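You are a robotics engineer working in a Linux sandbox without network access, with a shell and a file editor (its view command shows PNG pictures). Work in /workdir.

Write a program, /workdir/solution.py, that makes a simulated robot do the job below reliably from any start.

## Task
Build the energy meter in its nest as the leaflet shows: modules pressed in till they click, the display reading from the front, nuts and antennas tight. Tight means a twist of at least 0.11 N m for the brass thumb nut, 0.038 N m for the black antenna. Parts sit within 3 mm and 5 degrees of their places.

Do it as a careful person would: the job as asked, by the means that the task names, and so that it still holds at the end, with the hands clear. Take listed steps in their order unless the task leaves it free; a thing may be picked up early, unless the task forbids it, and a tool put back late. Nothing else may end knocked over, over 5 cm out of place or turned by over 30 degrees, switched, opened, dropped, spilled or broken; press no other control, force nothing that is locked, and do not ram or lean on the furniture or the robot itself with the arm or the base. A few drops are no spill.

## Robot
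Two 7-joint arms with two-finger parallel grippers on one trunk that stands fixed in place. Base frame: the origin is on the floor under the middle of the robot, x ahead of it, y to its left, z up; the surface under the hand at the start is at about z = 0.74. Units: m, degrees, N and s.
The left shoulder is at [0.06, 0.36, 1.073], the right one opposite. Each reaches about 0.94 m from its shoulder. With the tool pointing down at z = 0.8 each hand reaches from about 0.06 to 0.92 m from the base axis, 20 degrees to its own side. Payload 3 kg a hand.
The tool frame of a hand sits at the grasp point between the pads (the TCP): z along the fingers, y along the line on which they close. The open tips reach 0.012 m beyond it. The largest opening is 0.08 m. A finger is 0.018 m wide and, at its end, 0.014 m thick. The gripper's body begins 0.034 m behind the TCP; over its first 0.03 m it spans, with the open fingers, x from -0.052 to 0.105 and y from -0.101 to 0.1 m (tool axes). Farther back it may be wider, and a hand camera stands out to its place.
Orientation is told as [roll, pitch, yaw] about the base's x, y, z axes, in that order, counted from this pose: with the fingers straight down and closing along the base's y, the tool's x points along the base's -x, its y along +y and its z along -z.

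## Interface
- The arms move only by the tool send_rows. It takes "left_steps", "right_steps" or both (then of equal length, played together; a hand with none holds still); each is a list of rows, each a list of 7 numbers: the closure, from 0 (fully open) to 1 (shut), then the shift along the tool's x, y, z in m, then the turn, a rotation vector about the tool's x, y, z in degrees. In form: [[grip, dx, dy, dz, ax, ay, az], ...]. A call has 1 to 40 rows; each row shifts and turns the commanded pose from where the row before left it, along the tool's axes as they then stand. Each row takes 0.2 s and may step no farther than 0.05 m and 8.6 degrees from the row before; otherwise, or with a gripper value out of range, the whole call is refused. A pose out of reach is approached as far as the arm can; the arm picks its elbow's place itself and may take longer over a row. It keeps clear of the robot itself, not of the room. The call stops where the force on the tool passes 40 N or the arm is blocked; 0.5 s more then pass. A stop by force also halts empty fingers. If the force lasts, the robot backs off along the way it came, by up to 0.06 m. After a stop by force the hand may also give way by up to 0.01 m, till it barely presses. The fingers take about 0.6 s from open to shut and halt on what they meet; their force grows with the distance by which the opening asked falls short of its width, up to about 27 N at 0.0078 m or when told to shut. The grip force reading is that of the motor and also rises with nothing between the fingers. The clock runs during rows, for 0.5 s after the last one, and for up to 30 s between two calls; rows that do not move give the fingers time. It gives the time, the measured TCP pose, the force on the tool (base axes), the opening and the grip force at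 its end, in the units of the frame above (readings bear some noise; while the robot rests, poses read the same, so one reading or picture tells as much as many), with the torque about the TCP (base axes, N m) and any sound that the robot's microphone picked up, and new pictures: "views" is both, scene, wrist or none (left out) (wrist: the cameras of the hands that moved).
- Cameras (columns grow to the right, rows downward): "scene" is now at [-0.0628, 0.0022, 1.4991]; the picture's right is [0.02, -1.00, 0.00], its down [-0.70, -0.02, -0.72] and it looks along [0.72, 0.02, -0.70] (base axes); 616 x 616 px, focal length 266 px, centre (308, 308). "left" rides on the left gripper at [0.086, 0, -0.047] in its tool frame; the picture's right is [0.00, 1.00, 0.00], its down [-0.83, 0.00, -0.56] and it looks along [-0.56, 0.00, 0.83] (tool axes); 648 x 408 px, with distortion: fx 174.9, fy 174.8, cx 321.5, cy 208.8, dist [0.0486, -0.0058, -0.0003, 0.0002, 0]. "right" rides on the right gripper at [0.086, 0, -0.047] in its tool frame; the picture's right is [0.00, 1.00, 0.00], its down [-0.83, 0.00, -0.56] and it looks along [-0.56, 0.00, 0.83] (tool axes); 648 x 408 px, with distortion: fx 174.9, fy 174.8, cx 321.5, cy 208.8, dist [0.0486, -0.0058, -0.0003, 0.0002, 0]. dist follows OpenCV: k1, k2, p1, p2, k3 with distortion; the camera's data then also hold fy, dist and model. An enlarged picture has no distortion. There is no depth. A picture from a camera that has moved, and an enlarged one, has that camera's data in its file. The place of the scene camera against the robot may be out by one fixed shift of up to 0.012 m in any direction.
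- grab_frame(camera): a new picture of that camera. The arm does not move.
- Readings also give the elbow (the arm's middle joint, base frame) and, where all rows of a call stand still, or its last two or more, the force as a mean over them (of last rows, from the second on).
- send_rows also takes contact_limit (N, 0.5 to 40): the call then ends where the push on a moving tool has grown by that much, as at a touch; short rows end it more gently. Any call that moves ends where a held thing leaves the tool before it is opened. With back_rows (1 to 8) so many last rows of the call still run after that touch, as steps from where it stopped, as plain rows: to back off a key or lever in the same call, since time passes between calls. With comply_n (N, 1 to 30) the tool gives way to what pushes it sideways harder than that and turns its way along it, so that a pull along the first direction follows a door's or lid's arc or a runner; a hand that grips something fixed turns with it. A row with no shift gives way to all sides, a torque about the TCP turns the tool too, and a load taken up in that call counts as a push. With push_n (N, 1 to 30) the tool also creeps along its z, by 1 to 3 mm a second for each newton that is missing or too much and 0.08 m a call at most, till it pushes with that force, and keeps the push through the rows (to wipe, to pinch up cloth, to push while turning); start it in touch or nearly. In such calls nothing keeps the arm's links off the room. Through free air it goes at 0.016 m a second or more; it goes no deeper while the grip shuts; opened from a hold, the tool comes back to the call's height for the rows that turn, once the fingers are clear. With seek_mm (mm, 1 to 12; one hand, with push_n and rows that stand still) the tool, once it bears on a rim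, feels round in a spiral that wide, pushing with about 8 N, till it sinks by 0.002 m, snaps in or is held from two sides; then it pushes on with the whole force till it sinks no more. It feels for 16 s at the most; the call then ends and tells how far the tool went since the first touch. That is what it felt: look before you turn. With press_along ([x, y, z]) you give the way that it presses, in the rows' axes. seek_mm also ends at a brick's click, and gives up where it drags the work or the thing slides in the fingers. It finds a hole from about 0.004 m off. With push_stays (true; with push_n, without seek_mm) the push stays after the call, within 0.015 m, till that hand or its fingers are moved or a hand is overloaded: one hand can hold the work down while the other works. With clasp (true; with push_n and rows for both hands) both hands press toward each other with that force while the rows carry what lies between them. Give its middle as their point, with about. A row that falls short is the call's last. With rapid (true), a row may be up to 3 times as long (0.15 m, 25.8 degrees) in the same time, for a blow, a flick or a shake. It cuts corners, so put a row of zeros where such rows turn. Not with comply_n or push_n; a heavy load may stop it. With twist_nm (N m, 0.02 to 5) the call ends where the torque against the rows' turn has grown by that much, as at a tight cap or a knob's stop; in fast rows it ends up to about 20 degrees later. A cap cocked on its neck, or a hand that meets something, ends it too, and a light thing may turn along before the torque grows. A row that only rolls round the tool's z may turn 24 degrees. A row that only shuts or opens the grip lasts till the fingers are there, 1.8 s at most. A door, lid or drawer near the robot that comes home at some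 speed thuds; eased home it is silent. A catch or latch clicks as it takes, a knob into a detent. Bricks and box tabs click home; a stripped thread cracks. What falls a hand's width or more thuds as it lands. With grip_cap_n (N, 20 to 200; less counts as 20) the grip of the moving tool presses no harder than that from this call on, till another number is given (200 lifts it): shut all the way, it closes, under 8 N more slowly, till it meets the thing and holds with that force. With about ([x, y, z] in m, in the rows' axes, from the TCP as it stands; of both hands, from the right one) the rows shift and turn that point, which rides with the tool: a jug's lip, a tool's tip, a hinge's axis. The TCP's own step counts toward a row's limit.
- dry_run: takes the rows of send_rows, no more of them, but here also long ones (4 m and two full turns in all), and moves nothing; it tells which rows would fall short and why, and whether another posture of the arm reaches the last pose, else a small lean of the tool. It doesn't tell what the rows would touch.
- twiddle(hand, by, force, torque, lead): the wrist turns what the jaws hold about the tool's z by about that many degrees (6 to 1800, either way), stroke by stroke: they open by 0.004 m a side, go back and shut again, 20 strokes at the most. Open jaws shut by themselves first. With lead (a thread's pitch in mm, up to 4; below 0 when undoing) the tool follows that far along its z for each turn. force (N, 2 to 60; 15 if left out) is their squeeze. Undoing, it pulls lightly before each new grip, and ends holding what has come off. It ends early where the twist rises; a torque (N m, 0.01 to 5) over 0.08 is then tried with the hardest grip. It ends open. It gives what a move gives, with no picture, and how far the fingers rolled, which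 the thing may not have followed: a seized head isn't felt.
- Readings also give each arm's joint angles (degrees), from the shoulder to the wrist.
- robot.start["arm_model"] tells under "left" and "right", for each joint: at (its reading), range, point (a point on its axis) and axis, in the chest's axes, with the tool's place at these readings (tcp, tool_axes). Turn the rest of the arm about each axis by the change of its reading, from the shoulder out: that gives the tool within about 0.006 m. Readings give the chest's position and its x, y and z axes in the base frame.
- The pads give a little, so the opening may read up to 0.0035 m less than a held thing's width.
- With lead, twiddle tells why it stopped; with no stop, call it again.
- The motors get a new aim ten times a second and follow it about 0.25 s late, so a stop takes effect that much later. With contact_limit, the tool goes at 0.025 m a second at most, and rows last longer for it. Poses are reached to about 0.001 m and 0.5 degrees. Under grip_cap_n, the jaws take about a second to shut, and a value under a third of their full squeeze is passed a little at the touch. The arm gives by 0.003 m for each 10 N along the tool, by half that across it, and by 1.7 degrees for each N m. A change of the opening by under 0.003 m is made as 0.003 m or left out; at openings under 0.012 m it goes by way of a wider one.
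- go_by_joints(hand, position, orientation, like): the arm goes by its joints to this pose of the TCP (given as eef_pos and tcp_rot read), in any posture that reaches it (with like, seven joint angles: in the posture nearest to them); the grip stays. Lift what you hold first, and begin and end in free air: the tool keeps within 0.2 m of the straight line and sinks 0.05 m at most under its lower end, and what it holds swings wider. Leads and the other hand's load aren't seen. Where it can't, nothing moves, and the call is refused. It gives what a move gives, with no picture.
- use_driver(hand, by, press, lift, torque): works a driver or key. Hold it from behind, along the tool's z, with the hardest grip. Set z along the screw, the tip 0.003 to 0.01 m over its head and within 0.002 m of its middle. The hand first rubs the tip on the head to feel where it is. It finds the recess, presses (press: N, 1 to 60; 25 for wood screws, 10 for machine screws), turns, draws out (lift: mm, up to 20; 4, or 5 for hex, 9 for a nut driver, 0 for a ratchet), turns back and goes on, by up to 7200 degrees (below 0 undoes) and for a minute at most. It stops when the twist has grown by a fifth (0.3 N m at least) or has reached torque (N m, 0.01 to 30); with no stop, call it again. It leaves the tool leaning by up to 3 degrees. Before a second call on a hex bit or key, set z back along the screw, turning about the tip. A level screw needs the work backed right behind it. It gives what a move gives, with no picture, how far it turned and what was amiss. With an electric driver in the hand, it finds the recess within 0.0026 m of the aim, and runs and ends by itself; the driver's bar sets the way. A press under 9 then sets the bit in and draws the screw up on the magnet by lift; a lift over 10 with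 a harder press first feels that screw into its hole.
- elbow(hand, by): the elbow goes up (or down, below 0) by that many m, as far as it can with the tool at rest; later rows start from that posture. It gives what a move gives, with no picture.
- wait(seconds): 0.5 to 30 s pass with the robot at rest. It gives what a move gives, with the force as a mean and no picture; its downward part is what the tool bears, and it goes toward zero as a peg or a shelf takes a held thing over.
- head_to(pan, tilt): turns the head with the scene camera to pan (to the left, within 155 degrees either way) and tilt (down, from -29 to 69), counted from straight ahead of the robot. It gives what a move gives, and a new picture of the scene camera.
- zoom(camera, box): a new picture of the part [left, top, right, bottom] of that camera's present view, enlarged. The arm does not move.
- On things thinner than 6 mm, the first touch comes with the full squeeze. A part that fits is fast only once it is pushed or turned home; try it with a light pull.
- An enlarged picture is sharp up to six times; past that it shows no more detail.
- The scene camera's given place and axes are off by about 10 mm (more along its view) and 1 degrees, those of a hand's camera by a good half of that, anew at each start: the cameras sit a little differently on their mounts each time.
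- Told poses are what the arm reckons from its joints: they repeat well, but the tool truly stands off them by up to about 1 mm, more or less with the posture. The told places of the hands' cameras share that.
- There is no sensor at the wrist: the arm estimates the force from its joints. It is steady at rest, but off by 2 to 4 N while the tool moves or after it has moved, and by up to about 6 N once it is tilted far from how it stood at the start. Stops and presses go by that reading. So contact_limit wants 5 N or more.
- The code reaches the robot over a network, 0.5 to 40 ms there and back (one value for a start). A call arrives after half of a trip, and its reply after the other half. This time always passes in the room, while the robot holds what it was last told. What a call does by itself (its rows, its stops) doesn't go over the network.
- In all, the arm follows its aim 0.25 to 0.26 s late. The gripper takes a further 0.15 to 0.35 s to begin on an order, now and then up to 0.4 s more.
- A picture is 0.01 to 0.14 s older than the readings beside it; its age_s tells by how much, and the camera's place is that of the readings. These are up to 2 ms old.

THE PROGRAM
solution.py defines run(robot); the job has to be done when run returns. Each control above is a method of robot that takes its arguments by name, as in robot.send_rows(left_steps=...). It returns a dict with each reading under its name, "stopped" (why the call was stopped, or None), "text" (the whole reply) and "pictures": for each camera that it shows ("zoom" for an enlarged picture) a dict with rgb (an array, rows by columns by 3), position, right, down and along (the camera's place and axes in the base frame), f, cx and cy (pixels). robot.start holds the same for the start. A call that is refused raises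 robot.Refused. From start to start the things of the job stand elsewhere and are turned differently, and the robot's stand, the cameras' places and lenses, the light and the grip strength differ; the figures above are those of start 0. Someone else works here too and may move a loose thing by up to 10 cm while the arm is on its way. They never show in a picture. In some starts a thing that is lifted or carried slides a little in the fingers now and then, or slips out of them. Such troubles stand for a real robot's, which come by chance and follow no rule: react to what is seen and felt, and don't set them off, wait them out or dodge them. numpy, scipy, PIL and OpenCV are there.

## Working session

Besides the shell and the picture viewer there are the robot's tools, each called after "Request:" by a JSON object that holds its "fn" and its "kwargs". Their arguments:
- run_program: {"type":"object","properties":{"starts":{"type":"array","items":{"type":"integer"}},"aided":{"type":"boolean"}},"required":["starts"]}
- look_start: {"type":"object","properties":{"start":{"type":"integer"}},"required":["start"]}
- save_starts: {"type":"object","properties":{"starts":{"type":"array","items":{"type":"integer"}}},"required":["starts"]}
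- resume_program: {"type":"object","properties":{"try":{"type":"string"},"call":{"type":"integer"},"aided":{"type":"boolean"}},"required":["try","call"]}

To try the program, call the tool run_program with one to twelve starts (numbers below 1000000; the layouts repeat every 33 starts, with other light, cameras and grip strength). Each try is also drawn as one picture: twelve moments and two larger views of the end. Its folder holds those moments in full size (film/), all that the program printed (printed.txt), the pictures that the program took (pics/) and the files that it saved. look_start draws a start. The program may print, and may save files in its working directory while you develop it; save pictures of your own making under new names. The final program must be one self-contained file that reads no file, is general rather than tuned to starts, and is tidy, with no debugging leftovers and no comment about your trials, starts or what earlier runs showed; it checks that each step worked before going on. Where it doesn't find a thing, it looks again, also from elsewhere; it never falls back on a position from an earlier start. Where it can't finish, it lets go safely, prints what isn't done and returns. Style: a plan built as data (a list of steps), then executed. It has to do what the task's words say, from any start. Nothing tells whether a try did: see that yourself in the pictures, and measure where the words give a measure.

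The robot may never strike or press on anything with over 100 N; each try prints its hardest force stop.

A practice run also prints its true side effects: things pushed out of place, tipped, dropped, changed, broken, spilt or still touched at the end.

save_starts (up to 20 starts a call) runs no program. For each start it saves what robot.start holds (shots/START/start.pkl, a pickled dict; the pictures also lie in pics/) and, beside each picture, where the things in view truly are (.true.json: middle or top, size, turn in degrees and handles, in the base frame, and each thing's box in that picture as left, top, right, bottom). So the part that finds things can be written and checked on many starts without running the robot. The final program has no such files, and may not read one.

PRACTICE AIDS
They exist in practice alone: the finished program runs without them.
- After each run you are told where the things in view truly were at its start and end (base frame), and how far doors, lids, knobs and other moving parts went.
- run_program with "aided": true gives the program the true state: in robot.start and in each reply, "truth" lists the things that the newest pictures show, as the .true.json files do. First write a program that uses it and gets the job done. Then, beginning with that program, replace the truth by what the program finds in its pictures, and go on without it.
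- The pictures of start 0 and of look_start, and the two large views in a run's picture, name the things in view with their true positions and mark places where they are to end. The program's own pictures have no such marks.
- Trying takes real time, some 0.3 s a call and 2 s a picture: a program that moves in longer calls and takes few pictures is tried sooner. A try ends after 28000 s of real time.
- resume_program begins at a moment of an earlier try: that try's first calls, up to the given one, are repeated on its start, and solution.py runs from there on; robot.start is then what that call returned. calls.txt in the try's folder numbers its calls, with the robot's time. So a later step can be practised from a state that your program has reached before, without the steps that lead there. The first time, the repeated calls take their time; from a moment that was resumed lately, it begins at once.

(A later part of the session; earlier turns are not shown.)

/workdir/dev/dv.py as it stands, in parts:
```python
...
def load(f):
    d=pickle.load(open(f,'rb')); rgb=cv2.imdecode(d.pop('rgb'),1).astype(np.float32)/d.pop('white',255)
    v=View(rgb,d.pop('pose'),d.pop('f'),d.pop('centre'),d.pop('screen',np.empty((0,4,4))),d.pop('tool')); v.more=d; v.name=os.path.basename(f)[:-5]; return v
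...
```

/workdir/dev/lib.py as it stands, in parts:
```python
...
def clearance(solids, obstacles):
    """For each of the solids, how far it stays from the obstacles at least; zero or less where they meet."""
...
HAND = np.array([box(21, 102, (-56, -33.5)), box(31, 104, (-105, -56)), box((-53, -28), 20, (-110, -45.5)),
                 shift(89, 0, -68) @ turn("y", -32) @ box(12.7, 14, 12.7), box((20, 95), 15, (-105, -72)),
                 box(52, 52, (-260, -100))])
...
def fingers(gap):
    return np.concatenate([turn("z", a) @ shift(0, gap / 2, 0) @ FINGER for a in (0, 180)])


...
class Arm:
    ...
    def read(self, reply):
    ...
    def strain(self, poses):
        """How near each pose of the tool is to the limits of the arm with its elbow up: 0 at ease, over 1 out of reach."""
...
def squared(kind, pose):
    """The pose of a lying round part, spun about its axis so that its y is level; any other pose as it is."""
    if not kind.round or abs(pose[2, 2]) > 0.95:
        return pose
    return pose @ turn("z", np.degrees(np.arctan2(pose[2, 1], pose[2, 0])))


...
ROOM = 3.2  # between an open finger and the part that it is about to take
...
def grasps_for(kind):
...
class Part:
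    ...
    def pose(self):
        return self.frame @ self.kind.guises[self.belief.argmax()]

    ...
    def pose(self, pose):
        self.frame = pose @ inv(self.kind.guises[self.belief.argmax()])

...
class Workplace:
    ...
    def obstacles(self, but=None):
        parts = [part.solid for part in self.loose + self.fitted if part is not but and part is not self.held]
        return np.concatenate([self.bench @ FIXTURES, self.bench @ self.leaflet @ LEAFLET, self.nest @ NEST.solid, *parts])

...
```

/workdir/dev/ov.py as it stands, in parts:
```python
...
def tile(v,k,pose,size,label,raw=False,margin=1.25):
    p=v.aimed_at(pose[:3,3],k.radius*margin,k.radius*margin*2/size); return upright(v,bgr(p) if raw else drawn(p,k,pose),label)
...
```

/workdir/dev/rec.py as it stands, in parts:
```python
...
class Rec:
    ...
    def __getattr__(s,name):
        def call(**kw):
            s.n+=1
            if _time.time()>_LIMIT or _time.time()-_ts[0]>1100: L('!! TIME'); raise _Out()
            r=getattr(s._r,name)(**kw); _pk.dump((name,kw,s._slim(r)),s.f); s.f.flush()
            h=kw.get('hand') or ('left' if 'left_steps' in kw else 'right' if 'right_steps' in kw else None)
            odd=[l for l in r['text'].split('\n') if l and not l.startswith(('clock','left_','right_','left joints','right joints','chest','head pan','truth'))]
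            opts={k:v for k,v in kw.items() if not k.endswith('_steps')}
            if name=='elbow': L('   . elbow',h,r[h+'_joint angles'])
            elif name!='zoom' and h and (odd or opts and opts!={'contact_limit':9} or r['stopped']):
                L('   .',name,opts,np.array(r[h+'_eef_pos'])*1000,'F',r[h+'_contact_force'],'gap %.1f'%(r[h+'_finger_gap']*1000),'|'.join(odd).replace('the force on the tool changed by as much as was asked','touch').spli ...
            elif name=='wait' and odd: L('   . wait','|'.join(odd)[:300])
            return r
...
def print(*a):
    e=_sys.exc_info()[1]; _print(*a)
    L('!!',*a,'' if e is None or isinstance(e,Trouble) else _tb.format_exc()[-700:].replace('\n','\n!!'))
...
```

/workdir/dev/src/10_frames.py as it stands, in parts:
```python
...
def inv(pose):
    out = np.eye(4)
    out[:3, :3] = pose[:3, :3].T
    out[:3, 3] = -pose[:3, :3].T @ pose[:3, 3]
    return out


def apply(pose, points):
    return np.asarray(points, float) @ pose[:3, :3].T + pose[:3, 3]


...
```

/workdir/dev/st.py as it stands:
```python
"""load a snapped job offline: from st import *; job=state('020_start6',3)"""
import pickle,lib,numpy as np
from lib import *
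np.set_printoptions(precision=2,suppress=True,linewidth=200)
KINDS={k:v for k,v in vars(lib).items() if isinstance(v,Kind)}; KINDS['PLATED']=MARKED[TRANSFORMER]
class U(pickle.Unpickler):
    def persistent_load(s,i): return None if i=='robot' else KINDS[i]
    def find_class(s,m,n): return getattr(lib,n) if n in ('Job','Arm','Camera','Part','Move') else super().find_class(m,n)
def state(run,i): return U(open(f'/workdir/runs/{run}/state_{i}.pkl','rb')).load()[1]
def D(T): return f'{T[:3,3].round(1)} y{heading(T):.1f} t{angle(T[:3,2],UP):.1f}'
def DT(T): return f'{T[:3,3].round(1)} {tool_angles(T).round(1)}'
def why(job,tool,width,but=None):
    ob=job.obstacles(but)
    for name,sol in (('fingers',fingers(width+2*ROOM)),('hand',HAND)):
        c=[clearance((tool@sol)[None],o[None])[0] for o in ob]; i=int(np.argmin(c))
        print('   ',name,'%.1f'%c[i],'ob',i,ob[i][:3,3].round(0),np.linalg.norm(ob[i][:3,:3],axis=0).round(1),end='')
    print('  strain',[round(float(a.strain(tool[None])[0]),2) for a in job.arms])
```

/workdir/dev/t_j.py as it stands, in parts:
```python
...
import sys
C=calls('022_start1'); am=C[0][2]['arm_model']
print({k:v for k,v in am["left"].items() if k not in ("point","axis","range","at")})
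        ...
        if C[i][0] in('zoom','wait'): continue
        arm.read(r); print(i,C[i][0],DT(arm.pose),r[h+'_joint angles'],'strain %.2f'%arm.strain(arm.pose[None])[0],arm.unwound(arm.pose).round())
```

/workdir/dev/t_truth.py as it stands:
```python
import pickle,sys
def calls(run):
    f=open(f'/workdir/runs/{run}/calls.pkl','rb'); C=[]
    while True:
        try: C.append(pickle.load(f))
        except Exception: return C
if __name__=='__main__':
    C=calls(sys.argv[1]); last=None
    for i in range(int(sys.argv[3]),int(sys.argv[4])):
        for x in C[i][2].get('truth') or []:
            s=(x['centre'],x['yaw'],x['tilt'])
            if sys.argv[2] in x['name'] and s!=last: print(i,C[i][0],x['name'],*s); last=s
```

View /tmp/a.png

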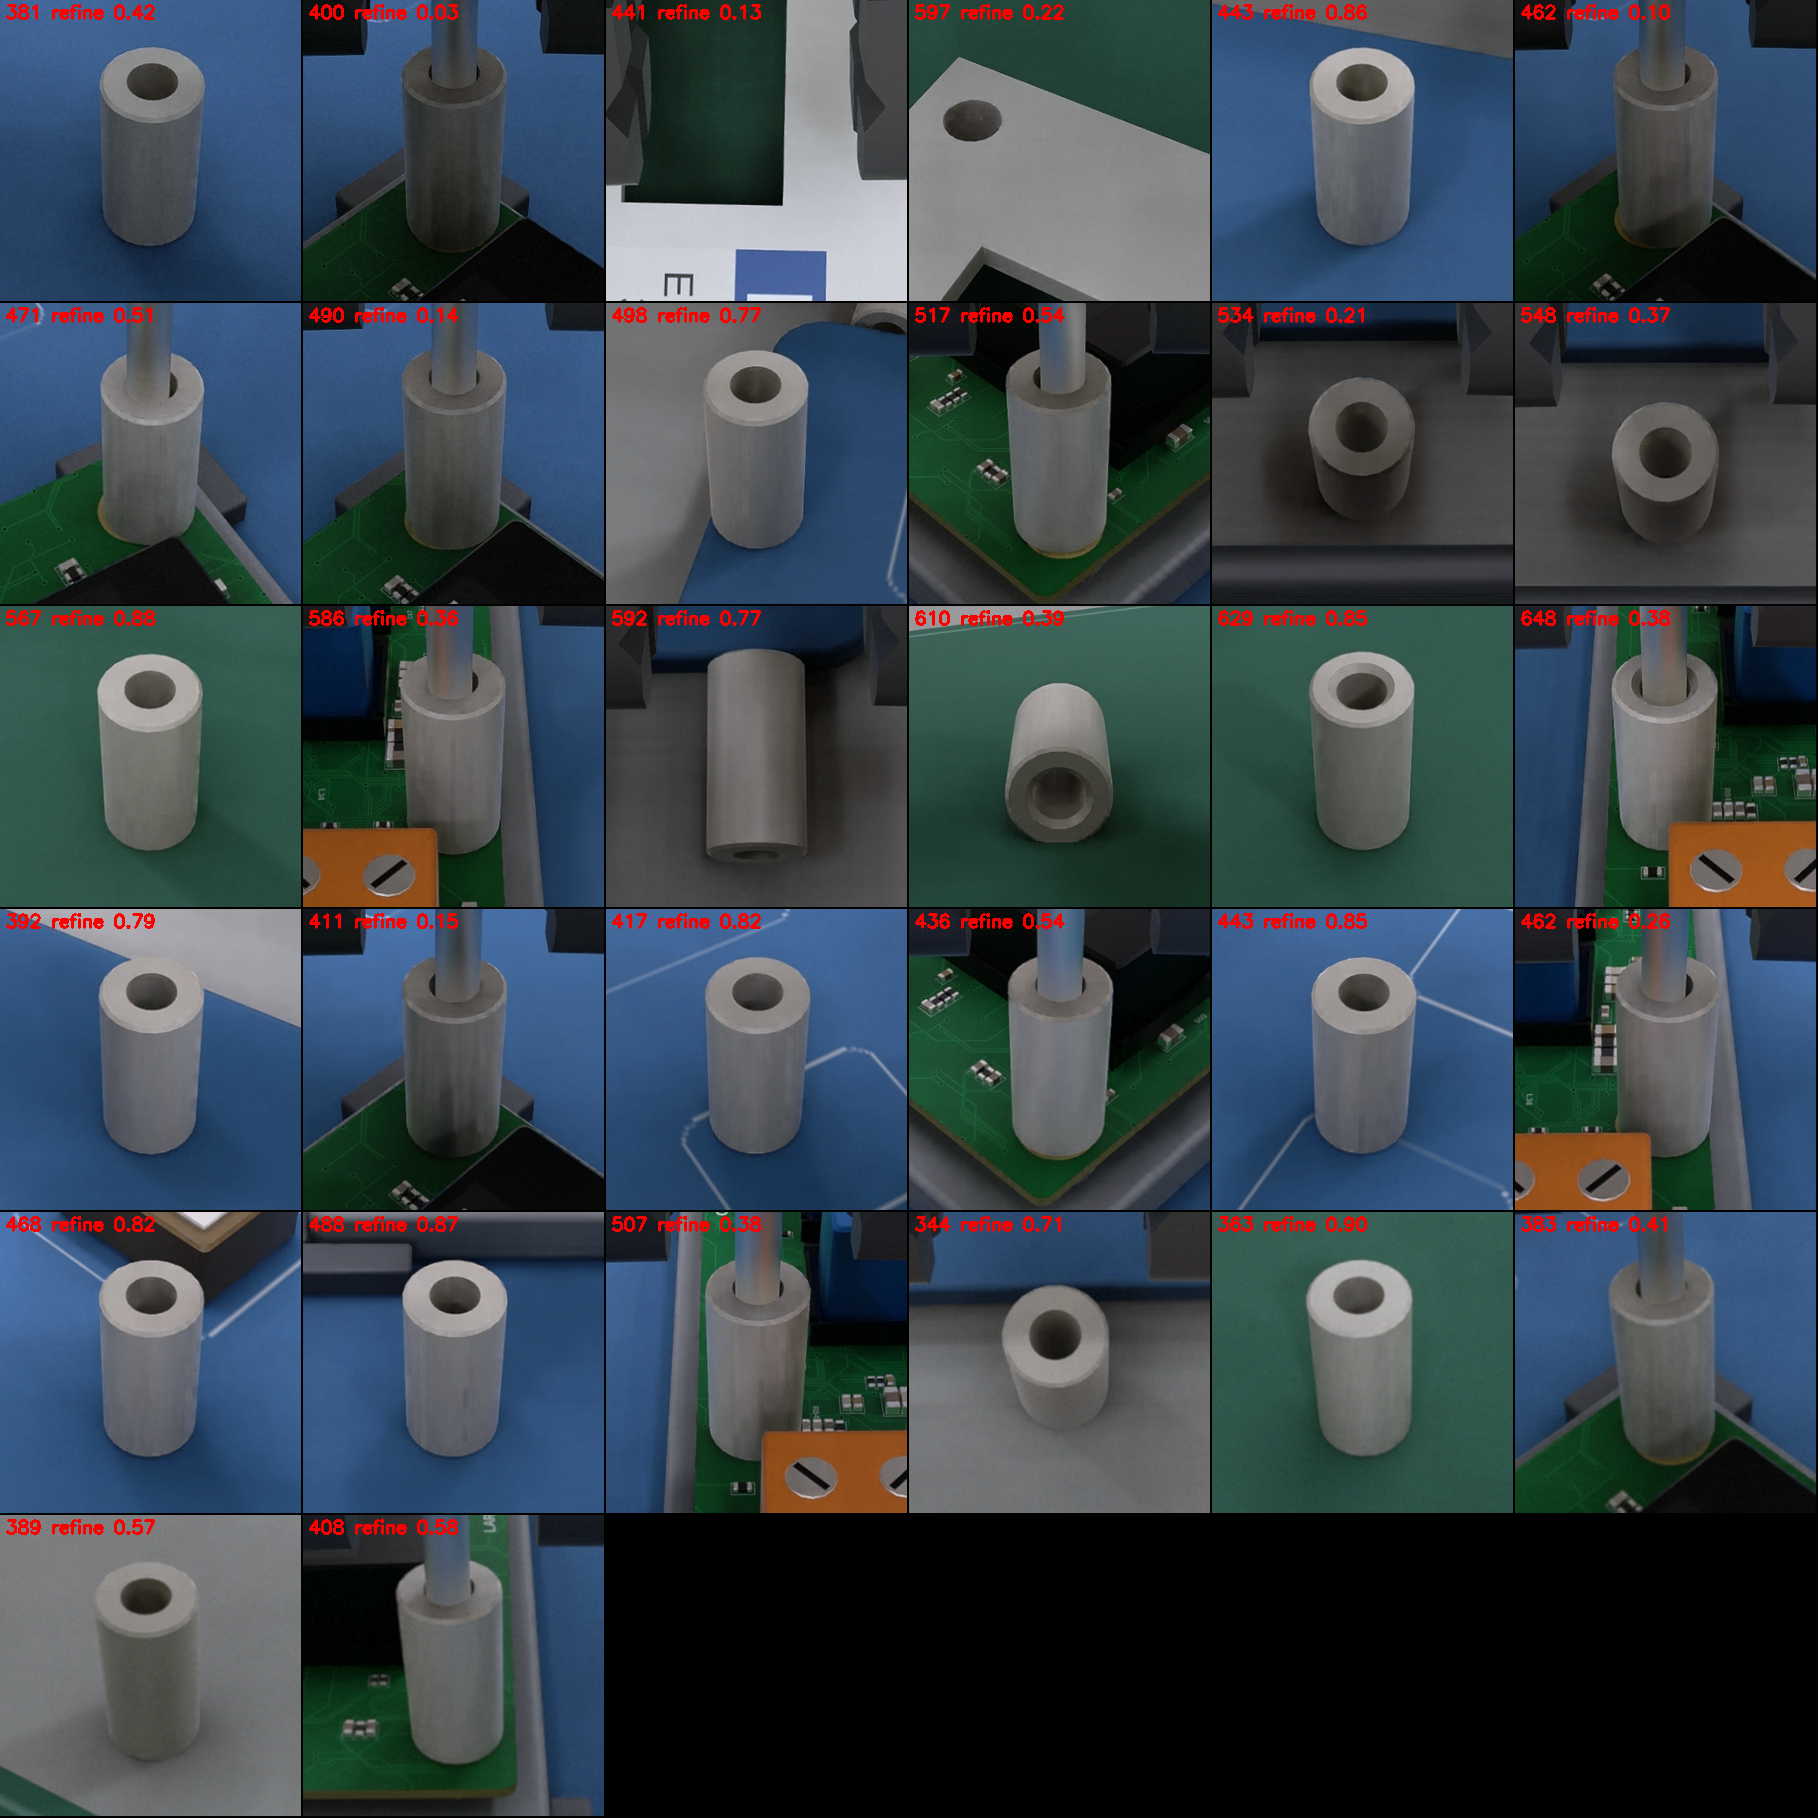

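```bash
cd /workdir/dev; cat > t_w.py <<'E'
from st import *
import sys
run,i,name=sys.argv[1:4]
job=state(run,int(i)); kind=KINDS[name]
print('bench',D(job.bench),'leaflet y',job.leaflet[1,3])
for p in job.loose: print('  ',p.kind.name,D(p.pose),'bench',apply(inv(job.bench),p.pose[:3,3]).round())
part=[p for p in job.loose if p.kind is kind][int(sys.argv[4]) if len(sys.argv)>4 else 0]
G=grasps_for(kind)
if kind.flat:
  for g,w in zip(G.poses,G.widths): print(DT(part.pose@g),end=''); why(job,part.pose@g,w,part)
else:
  tools=np.concatenate([squared(kind,part.pose)@a@G.poses for a in kind.alike]); W=np.tile(G.widths,len(kind.alike))
  ok=(tools[:,2,2]<-np.cos(np.radians(57)))&(abs(tools[:,2,1])<.56); tools,W=tools[ok],W[ok]
  s=np.min([a.strain(tools) for a in job.arms],0); ob=job.obstacles(part)
  cf=np.array([clearance((t@fingers(w+2*ROOM))[None],ob)[0] for t,w in zip(tools,W)]); ch=clearance(tools[:,None]@HAND,ob)
  m=np.minimum(np.minimum(cf-.9,(ch-2)/2),(1-s)*10)
  for k in np.argsort(-m)[:6]: print(DT(tools[k]),end=''); why(job,tools[k],W[k],part)
E
./p t_w.py 022_start6 10 SPACER 0 | tail -22; ./p t_w.py 022_start6 10 SPACER 1 | tail -6; echo; ./p t_w.py 022_start5 15 COVER; ./lg 022_start5 12
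```

```text
bench [695.   40.  740.4] y-0.1 t0.0 leaflet y -12.0
   logic board [783.  280.4 758.5] y-115.3 t0.0 bench [ 88. 241.  18.]
   cover [563.8  24.  763.2] y113.5 t4.2 bench [-131.  -16.   23.]
   thumb nut [ 612.4 -270.9  754.9] y0.0 t0.0 bench [ -82. -311.   14.]
   thumb nut [ 632.  -172.3  754.9] y0.0 t0.0 bench [ -63. -212.   15.]
   thumb nut [ 612.6 -218.6  754.9] y0.0 t0.0 bench [ -82. -259.   14.]
   thumb nut [ 612.5 -114.4  754.9] y0.0 t0.0 bench [ -82. -154.   14.]
   antenna [ 485.3 -420.4  778.3] y30.0 t0.2 bench [-209. -461.   38.]
   antenna [485.7 500.5 778.1] y-149.8 t0.3 bench [-210.  460.   38.]
   display [ 729.3 -144.2  754.9] y89.5 t0.0 bench [  35. -184.   14.]
   radio module [ 742.4 -201.5  754.6] y131.5 t0.0 bench [  48. -241.   14.]
   spacer [ 862.7 -261.2  752.4] y0.0 t0.0 bench [ 168. -301.   12.]
   spacer [ 440.6 -273.4  752.4] y0.0 t0.0 bench [-254. -314.   12.]
[ 863.5 -258.2  769.1] [-105.   24.    0.]    fingers 10.9 ob 1 [701.  40. 744.] [129. 349.   4.]    hand 3.3 ob 15 [ 804. -520.  813.] [220.  140.   72.5]  strain [1.29, 0.97]
[ 863.5 -258.2  769.1] [-105.   24.    0.]    fingers 10.9 ob 1 [701.  40. 744.] [129. 349.   4.]    hand 3.3 ob 15 [ 804. -520.  813.] [220.  140.   72.5]  strain [1.29, 0.97]
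[ 863.5 -258.2  769.1] [-105.   24.   -0.]    fingers 10.9 ob 1 [701.  40. 744.] [129. 349.   4.]    hand 3.3 ob 15 [ 804. -520.  813.] [220.  140.   72.5]  strain [1.29, 0.97]
[ 863.5 -258.2  769.1] [-105.   24.   -0.]    fingers 10.9 ob 1 [701.  40. 744.] [129. 349.   4.]    hand 3.3 ob 15 [ 804. -520.  813.] [220.  140.   72.5]  strain [1.29, 0.97]
[ 863.5 -258.2  765.6] [-105.   24.   -0.]    fingers 10.5 ob 1 [701.  40. 744.] [129. 349.   4.]    hand 2.0 ob 15 [ 804. -520.  813.] [220.  140.   72.5]  strain [1.29, 0.98]
[ 863.5 -258.2  765.6] [-105.   24.    0.]    fingers 10.5 ob 1 [701.  40. 744.] [129. 349.   4.]    hand 2.0 ob 15 [ 804. -520.  813.] [220.  140.   72.5]  strain [1.29, 0.98]
[ 440.6 -266.4  768.4] [90. 35.  0.]    fingers 13.2 ob 0 [695.  40. 715.] [600. 900.  25.]    hand 30.0 ob 0 [695.  40. 715.] [600. 900.  25.]  strain [1.38, 0.0]
[ 446.5 -273.4  769.1] [-0. 24.  0.]    fingers 14.2 ob 0 [695.  40. 715.] [600. 900.  25.]    hand 23.5 ob 14 [ 796. -505.  781.] [248.5 155.5  40.5]  strain [1.42, 0.0]
[ 441.3 -272.7  768.4] [45. 35.  0.]    fingers 13.2 ob 0 [695.  40. 715.] [600. 900.  25.]    hand 24.9 ob 14 [ 796. -505.  781.] [248.5 155.5  40.5]  strain [1.42, 0.0]
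[ 439.2 -274.8  768.4] [45. 35.  0.]    fingers 13.2 ob 0 [695.  40. 715.] [600. 900.  25.]    hand 24.9 ob 14 [ 796. -505.  781.] [248.5 155.5  40.5]  strain [1.44, 0.0]
[ 445.6 -268.4  768.4] [45. 35.  0.]    fingers 13.2 ob 0 [695.  40. 715.] [600. 900.  25.]    hand 24.9 ob 14 [ 796. -505.  781.] [248.5 155.5  40.5]  strain [1.39, 0.0]
[ 443.5 -270.6  768.4] [45. 35.  0.]    fingers 13.2 ob 0 [695.  40. 715.] [600. 900.  25.]    hand 24.9 ob 14 [ 796. -505.  781.] [248.5 155.5  40.5]  strain [1.4, 0.0]

bench [644.9  39.6 739.8] y-0.1 t0.0 leaflet y 16.0
   cover [474.  239.9 757.8] y37.8 t3.0 bench [-171.  200.   18.]
   thumb nut [ 561.3 -271.5  754.3] y0.0 t0.0 bench [ -83. -311.   14.]
   thumb nut [ 562.5 -167.2  754.3] y0.0 t0.0 bench [ -82. -207.   14.]
   thumb nut [ 561.5 -219.1  754.3] y0.0 t0.0 bench [ -83. -259.   14.]
   thumb nut [ 562.8 -115.2  754.3] y0.0 t0.0 bench [ -82. -155.   14.]
   antenna [ 475.  -200.1  777.5] y134.8 t0.1 bench [-170. -240.   38.]
   antenna [435.6 500.1 778.2] y-165.1 t0.0 bench [-210.  460.   38.]
[474.  239.7 762.8] [37.8 -1.8 -2.4]    fingers 8.8 ob 0 [645.  40. 715.] [600. 900.  25.]    hand 30.0 ob 0 [645.  40. 715.] [600. 900.  25.]  strain [1.01, 1.15]
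[474.  239.7 762.8] [-142.2    1.8    2.4]    fingers 8.8 ob 0 [645.  40. 715.] [600. 900.  25.]    hand 30.0 ob 0 [645.  40. 715.] [600. 900.  25.]  strain [1.01, 1.15]
[489.8 251.9 763.4] [37.8 -1.8 -2.4]    fingers 1.9 ob 1 [651.  40. 744.] [129. 349.   4.]    hand 30.0 ob 0 [645.  40. 715.] [600. 900.  25.]  strain [0.95, 1.19]
[489.8 251.9 763.4] [-142.2    1.8    2.4]    fingers 1.9 ob 1 [651.  40. 744.] [129. 349.   4.]    hand 30.0 ob 0 [645.  40. 715.] [600. 900.  25.]  strain [0.95, 1.19]
[458.2 227.4 762.2] [37.8 -1.8 -2.4]    fingers 8.2 ob 0 [645.  40. 715.] [600. 900.  25.]    hand 30.0 ob 0 [645.  40. 715.] [600. 900.  25.]  strain [1.06, 1.1]
[458.2 227.4 762.2] [-142.2    1.8    2.4]    fingers 8.2 ob 0 [645.  40. 715.] [600. 900.  25.]    hand 30.0 ob 0 [645.  40. 715.] [600. 900.  25.]  strain [1.06, 1.1]
 619 1763s   fit locate_board COVER 0.82 [468.2 238.8 763.2] y38.0 t3.9 moved [  4.92  -1.47 -12.61] [ 0.05 -3.86  2.18]
 619 1763s   fit locate_board COVER 0.55 [465.3 239.  769.4] y36.7 t2.5 moved [ 2.11 -1.28 -6.38] [-1.72 -1.79  0.85]
 619 1763s   fit locate_board COVER 0.81 [468.2 238.8 762.9] y38.0 t4.9 moved [ 0.41  0.22 -2.18] [7.66 7.49 0.72]
 619 1763s   fit locate_board COVER 0.81 [468.2 238.8 762.9] y38.0 t4.9 moved [ 0.41  0.22 -2.18] [7.67 7.5  0.71]
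 619 1763s   fit locate_board COVER 0.84 [468.2 238.8 763. ] y38.1 t3.8 moved [0.37 0.38 0.44] [-2.52 -3.79  0.18]
 619 1763s   fit locate_board COVER 0.85 [468.2 238.8 763. ] y38.1 t3.7 moved [0.37 0.37 0.44] [-2.47 -3.77  0.19]
 619 1763s   locate_b cover 0.68 [468.2 238.8 763. ] y38.1 t3.8 moved [ 0.   -0.   -0.01]
 619 1763s   locate cover 0.68 [468.2 238.8 763. ] y38.1 t3.8 off [0.04 0.26 0.08]
 619 1763s   plan 0s left [467.9 238.7 768. ] [38.1 -3.2  2. ] > [644.9  54.6 811.8] [-90.1   0.    0. ] w 56 last True cost inf
 619 1763s !! lay cover: no hand gets at the cover 
 619 1763s !! GAVE UP 15
 619 1763s RESULT False
```

```bash
cd /workdir/dev; ./p t_w.py 022_start4 3 POWER | grep -v "spacer\|nut\|transf"; ./lg 022_start4 14; ./p ov.py 022_start4 2 800 POWER locate wide >/dev/null; ls ../runs/022_start4/ | grep -v view | head -20
```

```text
bench [645.3  90.4 739.6] y0.1 t0.0 leaflet y -2.0
   power board [596.7 257.5 763.3] y-1.9 t12.3 bench [-48. 167.  24.]
   logic board [599.1 347.6 737.9] y0.1 t11.9 bench [-46. 257.  -2.]
   cover [479.1 158.5 752.8] y-172.9 t4.4 bench [-166.   68.   13.]
   antenna [ 295.3 -169.8  777.7] y-164.9 t0.0 bench [-350. -260.   38.]
   antenna [435.4 550.4 777.5] y-44.9 t0.3 bench [-209.  460.   38.]
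   supply module [723.8 -83.  755.6] y173.1 t0.0 bench [  78. -173.   16.]
   display [679.1 -94.2 754.1] y89.5 t0.0 bench [  34. -185.   14.]
   radio module [ 678.  -164.5  753.8] y85.5 t0.0 bench [  33. -255.   14.]
[582.1 256.3 771.8] [ -1.9   3.4 -11.8]    fingers 2.7 ob 1 [651.  90. 744.] [129. 349.   4.]    hand 8.8 ob 22 [624. 170. 785.] [ 2.5  2.5 28.5]  strain [0.0, 0.9]
[582.1 256.3 771.8] [178.1  -3.4  11.8]    fingers 2.7 ob 1 [651.  90. 744.] [129. 349.   4.]    hand 8.8 ob 22 [624. 170. 785.] [ 2.5  2.5 28.5]  strain [0.0, 0.9]
[602.1 255.7 770.6] [ -1.9   3.4 -11.8]    fingers 1.5 ob 1 [651.  90. 744.] [129. 349.   4.]    hand -5.4 ob 22 [624. 170. 785.] [ 2.5  2.5 28.5]  strain [0.0, 1.24]
[602.1 255.7 770.6] [178.1  -3.4  11.8]    fingers 1.5 ob 1 [651.  90. 744.] [129. 349.   4.]    hand -5.4 ob 22 [624. 170. 785.] [ 2.5  2.5 28.5]  strain [0.0, 1.24]
[562.1 257.  773. ] [ -1.9   3.4 -11.8]    fingers 3.9 ob 1 [651.  90. 744.] [129. 349.   4.]    hand 27.7 ob 29 [480. 158. 744.] [73. 28.  9.]  strain [0.08, 0.96]
[562.1 257.  773. ] [178.1  -3.4  11.8]    fingers 3.9 ob 1 [651.  90. 744.] [129. 349.   4.]    hand 27.7 ob 29 [480. 158. 744.] [73. 28.  9.]  strain [0.08, 0.96]
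[545.2 257.5 774. ] [ -1.9   3.4 -11.8]    fingers 4.9 ob 1 [651.  90. 744.] [129. 349.   4.]    hand 27.7 ob 29 [480. 158. 744.] [73. 28.  9.]  strain [0.14, 1.03]
[545.2 257.5 774. ] [178.1  -3.4  11.8]    fingers 4.9 ob 1 [651.  90. 744.] [129. 349.   4.]    hand 27.7 ob 29 [480. 158. 744.] [73. 28.  9.]  strain [0.14, 1.03]
[582.2 256.  773.2] [ -1.9   3.4 -11.8]    fingers 4.0 ob 1 [651.  90. 744.] [129. 349.   4.]    hand 8.8 ob 22 [624. 170. 785.] [ 2.5  2.5 28.5]  strain [0.0, 0.89]
[582.2 256.  773.2] [178.1  -3.4  11.8]    fingers 4.0 ob 1 [651.  90. 744.] [129. 349.   4.]    hand 8.8 ob 22 [624. 170. 785.] [ 2.5  2.5 28.5]  strain [0.0, 0.89]
[602.1 255.4 772. ] [ -1.9   3.4 -11.8]    fingers 2.9 ob 1 [651.  90. 744.] [129. 349.   4.]    hand -4.0 ob 22 [624. 170. 785.] [ 2.5  2.5 28.5]  strain [0.0, 1.23]
[602.1 255.4 772. ] [178.1  -3.4  11.8]    fingers 2.9 ob 1 [651.  90. 744.] [129. 349.   4.]    hand -4.0 ob 22 [624. 170. 785.] [ 2.5  2.5 28.5]  strain [0.0, 1.23]
[562.2 256.7 774.4] [ -1.9   3.4 -11.8]    fingers 5.2 ob 1 [651.  90. 744.] [129. 349.   4.]    hand 28.8 ob 22 [624. 170. 785.] [ 2.5  2.5 28.5]  strain [0.07, 0.96]
[562.2 256.7 774.4] [178.1  -3.4  11.8]    fingers 5.2 ob 1 [651.  90. 744.] [129. 349.   4.]    hand 28.8 ob 22 [624. 170. 785.] [ 2.5  2.5 28.5]  strain [0.07, 0.96]
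[545.3 257.2 775.4] [ -1.9   3.4 -11.8]    fingers 6.2 ob 1 [651.  90. 744.] [129. 349.   4.]    hand 29.1 ob 29 [480. 158. 744.] [73. 28.  9.]  strain [0.14, 1.03]
[545.3 257.2 775.4] [178.1  -3.4  11.8]    fingers 6.2 ob 1 [651.  90. 744.] [129. 349.   4.]    hand 29.1 ob 29 [480. 158. 744.] [73. 28.  9.]  strain [0.14, 1.03]
[599.3 254.7 775.7] [ -1.9   3.4 -11.8]    fingers 9.8 ob 1 [651.  90. 744.] [129. 349.   4.]    hand -0.4 ob 22 [624. 170. 785.] [ 2.5  2.5 28.5]  strain [0.0, 1.15]
[599.3 254.7 775.7] [178.1  -3.4  11.8]    fingers 9.8 ob 1 [651.  90. 744.] [129. 349.   4.]    hand -0.4 ob 22 [624. 170. 785.] [ 2.5  2.5 28.5]  strain [0.0, 1.15]
[670.4 251.6 775.6] [ -1.9   3.4 -11.8]    fingers 8.1 ob 1 [651.  90. 744.] [129. 349.   4.]    hand -20.8 ob 21 [666. 170. 785.] [ 2.5  2.5 28.5]  strain [0.0, 1.29]
[670.4 251.6 775.6] [178.1  -3.4  11.8]    fingers 8.1 ob 1 [651.  90. 744.] [129. 349.   4.]    hand -20.8 ob 21 [666. 170. 785.] [ 2.5  2.5 28.5]  strain [0.0, 1.29]
 125  482s   fit locate_board POWER 0.42 [595.5 260.4 757.8] y178.0 t2.3 moved [ 3.79 -2.06 -3.36] [ 2.25  0.5  -1.01]
 125  482s   fit locate_board POWER 0.43 [591.7 262.1 761.4] y179.0 t0.9 moved [-0.01 -0.41  0.27] [ 0.94  0.02 -0.07]
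 125  482s   fit locate_board POWER 0.45 [584.6 259.2 764.5] y-2.8 t2.2 moved [ 2.45 -0.76 -2.71] [-1.69  1.38 -0.89]
 125  482s   fit locate_board POWER 0.48 [582.8 259.2 766.1] y-2.3 t0.4 moved [ 0.68 -0.68 -1.04] [-0.35 -0.01 -0.4 ]
 125  482s   fit locate_board POWER 0.59 [621.9 259.3 752.1] y-3.4 t14.7 moved [-4.27 -1.21  5.79] [ 0.42  2.33 -1.1 ]
 125  482s   fit locate_board POWER 0.56 [622.1 259.4 751.6] y-3.3 t14.1 moved [-4.09 -1.12  5.24] [-0.23  2.11 -0.83]
 125  482s   fit locate_board POWER 0.66 [574.9 261.3 753.8] y177.8 t11.3 moved [-2.76 -0.94  6.79] [ 2.42  3.4  -0.68]
 125  482s   fit locate_board POWER 0.67 [575.  261.3 753.8] y177.8 t11.4 moved [-2.74 -0.92  6.77] [ 2.44  3.37 -0.65]
 125  482s   locate_b power board 0.52 [604.8 259.9 755.2] y-2.3 t11.6 moved [-0.02 -0.    0.03]
 125  482s   locate power board 0.52 [604.8 259.9 755.2] y-2.3 t11.6 off [ 0.01 -0.24 -0.2 ]
 125  482s   plan 0s left [589.7 259.  762.8] [ -2.3  -0.3 -11.6] > [645.3 105.4 770.8] [-89.9   0.    0. ] w 56.0 last True cost inf
 125  482s !! lay power board: no hand gets at the power board 
 125  482s !! GAVE UP 3
 125  482s RESULT False
calls.pkl
calls.txt
film
film.png
fits.pkl
log.txt
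pics
printed.txt
solution.py
state_0.pkl
state_1.pkl
state_2.pkl
state_3.pkl
```

View /tmp/m.png

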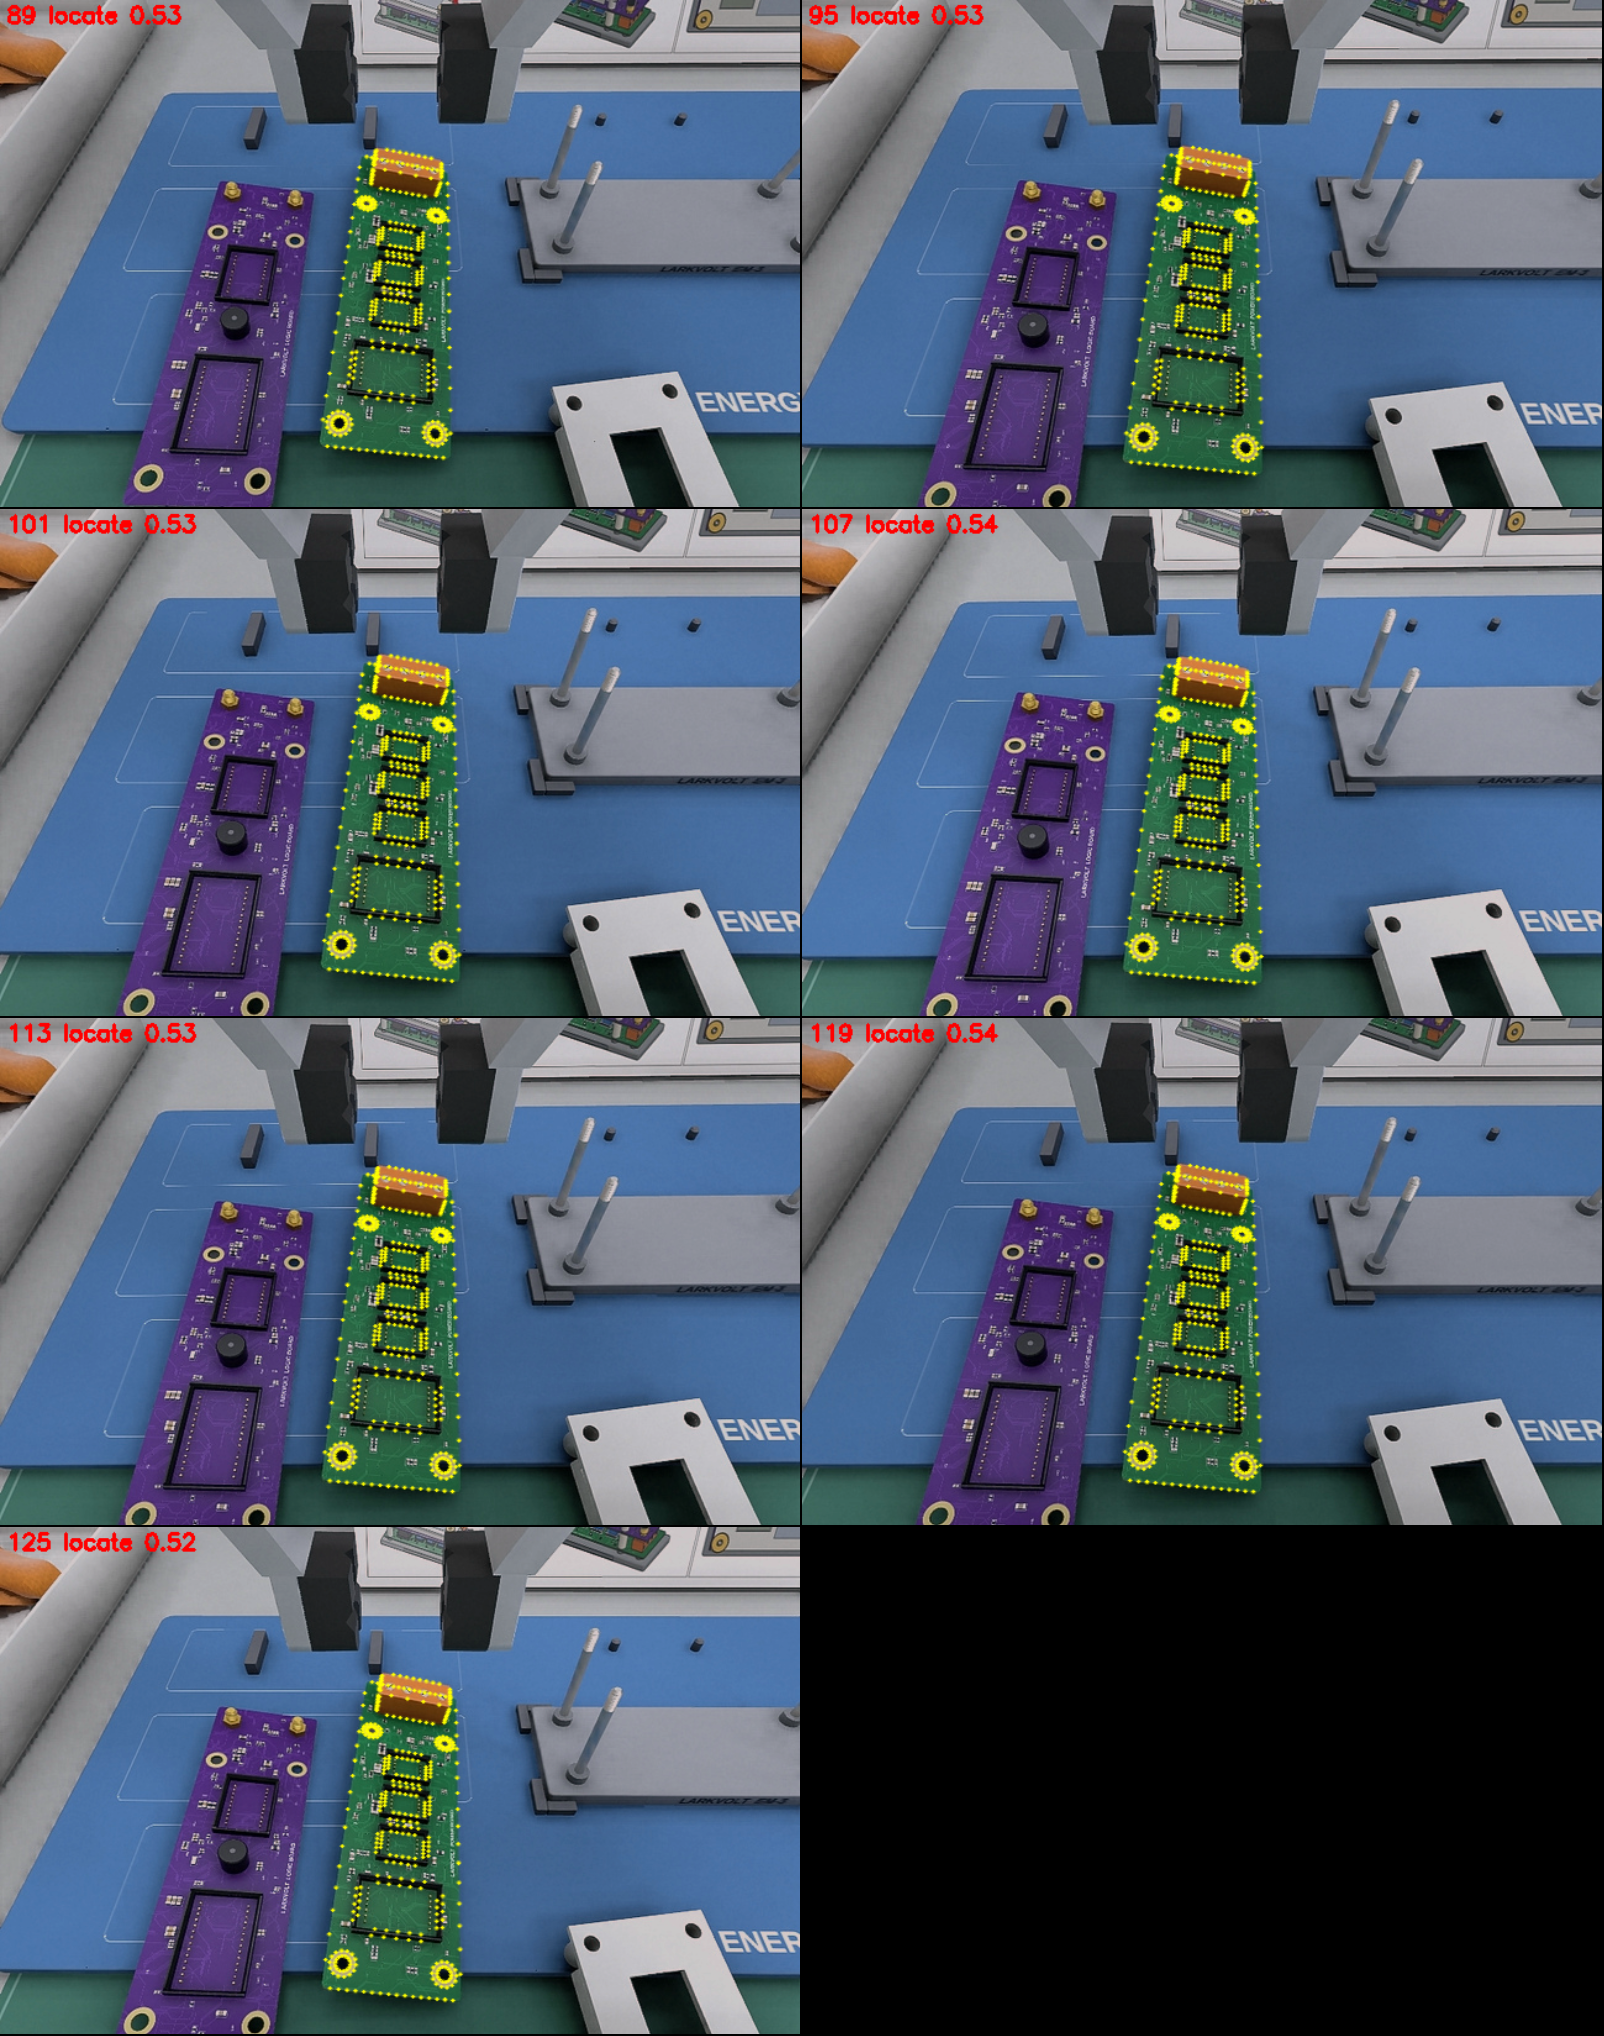

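```bash
cd /workdir/dev; ls ../runs/*/reach.pkl; cat > /tmp/t.py <<'E'
from st import *
import glob,collections,re
out,sh=pickle.load(open(glob.glob('/workdir/runs/*/reach.pkl')[0],'rb'))
seen=collections.Counter()
for T,r in out:
    k=re.sub(r'[-\d.]+','#',r['text'])[:150]
    if not seen[k]: print(DT(T),{a:b for a,b in r.items() if a!='text'},r['text'][:500],'\n') if len(seen)<7 else 0
    seen[k]+=1
print(len(out),len(seen))
from t_truth import calls
C=calls('022_start1'); job=state('022_start1',3); arm=job.arms[0]
for i in range(204,236):
    r=C[i][2]
    if C[i][0] in('zoom','wait') or 'right_steps' in C[i][1]: continue
    arm.read(r); print(i,C[i][0],DT(arm.pose),r['left_joint angles'],'strain %.2f'%arm.strain(arm.pose[None])[0])
E
./p /tmp/t.py; grep -h "reach\|dry" ../runs/*/calls.txt | head -3
```

```text
../runs/009_start0/reach.pkl
[ 808.4 -254.6  765. ] [-165.2    0.     0. ] {'stopped': None, 'every row is in reach': ''} every row is in reach 

[844.5 -76.6 765. ] [156.6 -20.    0. ] {'stopped': None, 'right hand would fall short': 'row 11, 12, 13 (row 11: the arm is stretched; short by 0.024 m and 10.0 degrees; no clear posture reaches the last pose from here)'} right hand would fall short: row 11, 12, 13 (row 11: the arm is stretched; short by 0.024 m and 10.0 degrees; no clear posture reaches the last pose from here) 

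[827.4  -7.2 765. ] [67.8 35.   0. ] {'stopped': None, 'right hand would fall short': 'row 9, 10, 11, 12, 13 (row 9: the arm is stretched; short by 0.026 m and 5.0 degrees; no clear posture reaches the last pose from here)'} right hand would fall short: row 9, 10, 11, 12, 13 (row 9: the arm is stretched; short by 0.026 m and 5.0 degrees; no clear posture reaches the last pose from here) 

[884.7  81.6 765. ] [-93.8  50.    0. ] {'stopped': None, 'right hand would fall short': 'row 10, 11, 12, 13 (row 10: the arm is stretched; short by 0.04 m and 8.0 degrees; no clear posture reaches the last pose from here)'} right hand would fall short: row 10, 11, 12, 13 (row 10: the arm is stretched; short by 0.04 m and 8.0 degrees; no clear posture reaches the last pose from here) 

[ 343.5 -148.3  760. ] [-125.9   50.     0. ] {'stopped': None, 'right hand would fall short': "row 12, 13 (row 12: the arm would meet the robot's body; short by 0.015 m and 20.0 degrees; another posture of the arm reaches the last pose)"} right hand would fall short: row 12, 13 (row 12: the arm would meet the robot's body; short by 0.015 m and 20.0 degrees; another posture of the arm reaches the last pose) 

[948.1 186.8 765. ] [-14.4  50.    0. ] {'stopped': None, 'right hand would fall short': 'row 6, 7, 8, 9, 10, 11, 12, 13 (row 6: the arm is stretched; short by 0.014 m and 1.0 degrees; no clear posture reaches the last pose from here)'} right hand would fall short: row 6, 7, 8, 9, 10, 11, 12, 13 (row 6: the arm is stretched; short by 0.014 m and 1.0 degrees; no clear posture reaches the last pose from here) 

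[ 906.4 -283.2  765. ] [-135.2   50.     0. ] {'stopped': None, 'right hand would fall short': 'row 12, 13 (row 12: joint 2, 7 at its end (1 is at the shoulder); short by 0.004 m and 2.0 degrees; another posture of the arm reaches the last pose)'} right hand would fall short: row 12, 13 (row 12: joint 2, 7 at its end (1 is at the shoulder); short by 0.004 m and 2.0 degrees; another posture of the arm reaches the last pose) 

700 22
209 elbow [400.7 454.9 999.2] [-0.2  0.1 -0.1] [9.0, -31.9, -25.6, 158.5, -16.9, 52.1, -2.7] strain 0.69
221 elbow [400.6 455.2 999.2] [-0.2  0.1 -0.1] [9.0, -31.9, -25.5, 158.5, -16.9, 52.1, -2.7] strain 0.69
228 elbow [400.6 455.3 999.1] [-0.2  0.1 -0.1] [9.0, -31.9, -25.5, 158.5, -16.9, 52.1, -2.7] strain 0.69
229 send_rows [320.3 -98.4 816.9] [-0.2  0.1 -0.1] [50.6, 22.9, 9.0, 131.4, -7.7, 26.4, 65.6] strain 0.29
232 send_rows [326.3 -87.1 794.9] [-120.6  -34.9    0. ] [26.4, 46.8, 15.7, 106.5, -132.9, -32.7, 55.0] strain 0.18
235 send_rows [326.  -87.1 793. ] [-120.5  -34.9    0.1] [26.4, 47.1, 15.6, 106.5, -132.7, -32.6, 54.7] strain 0.18
3 5.1 s dry_run
4 5.1 s dry_run
5 5.1 s dry_run
```

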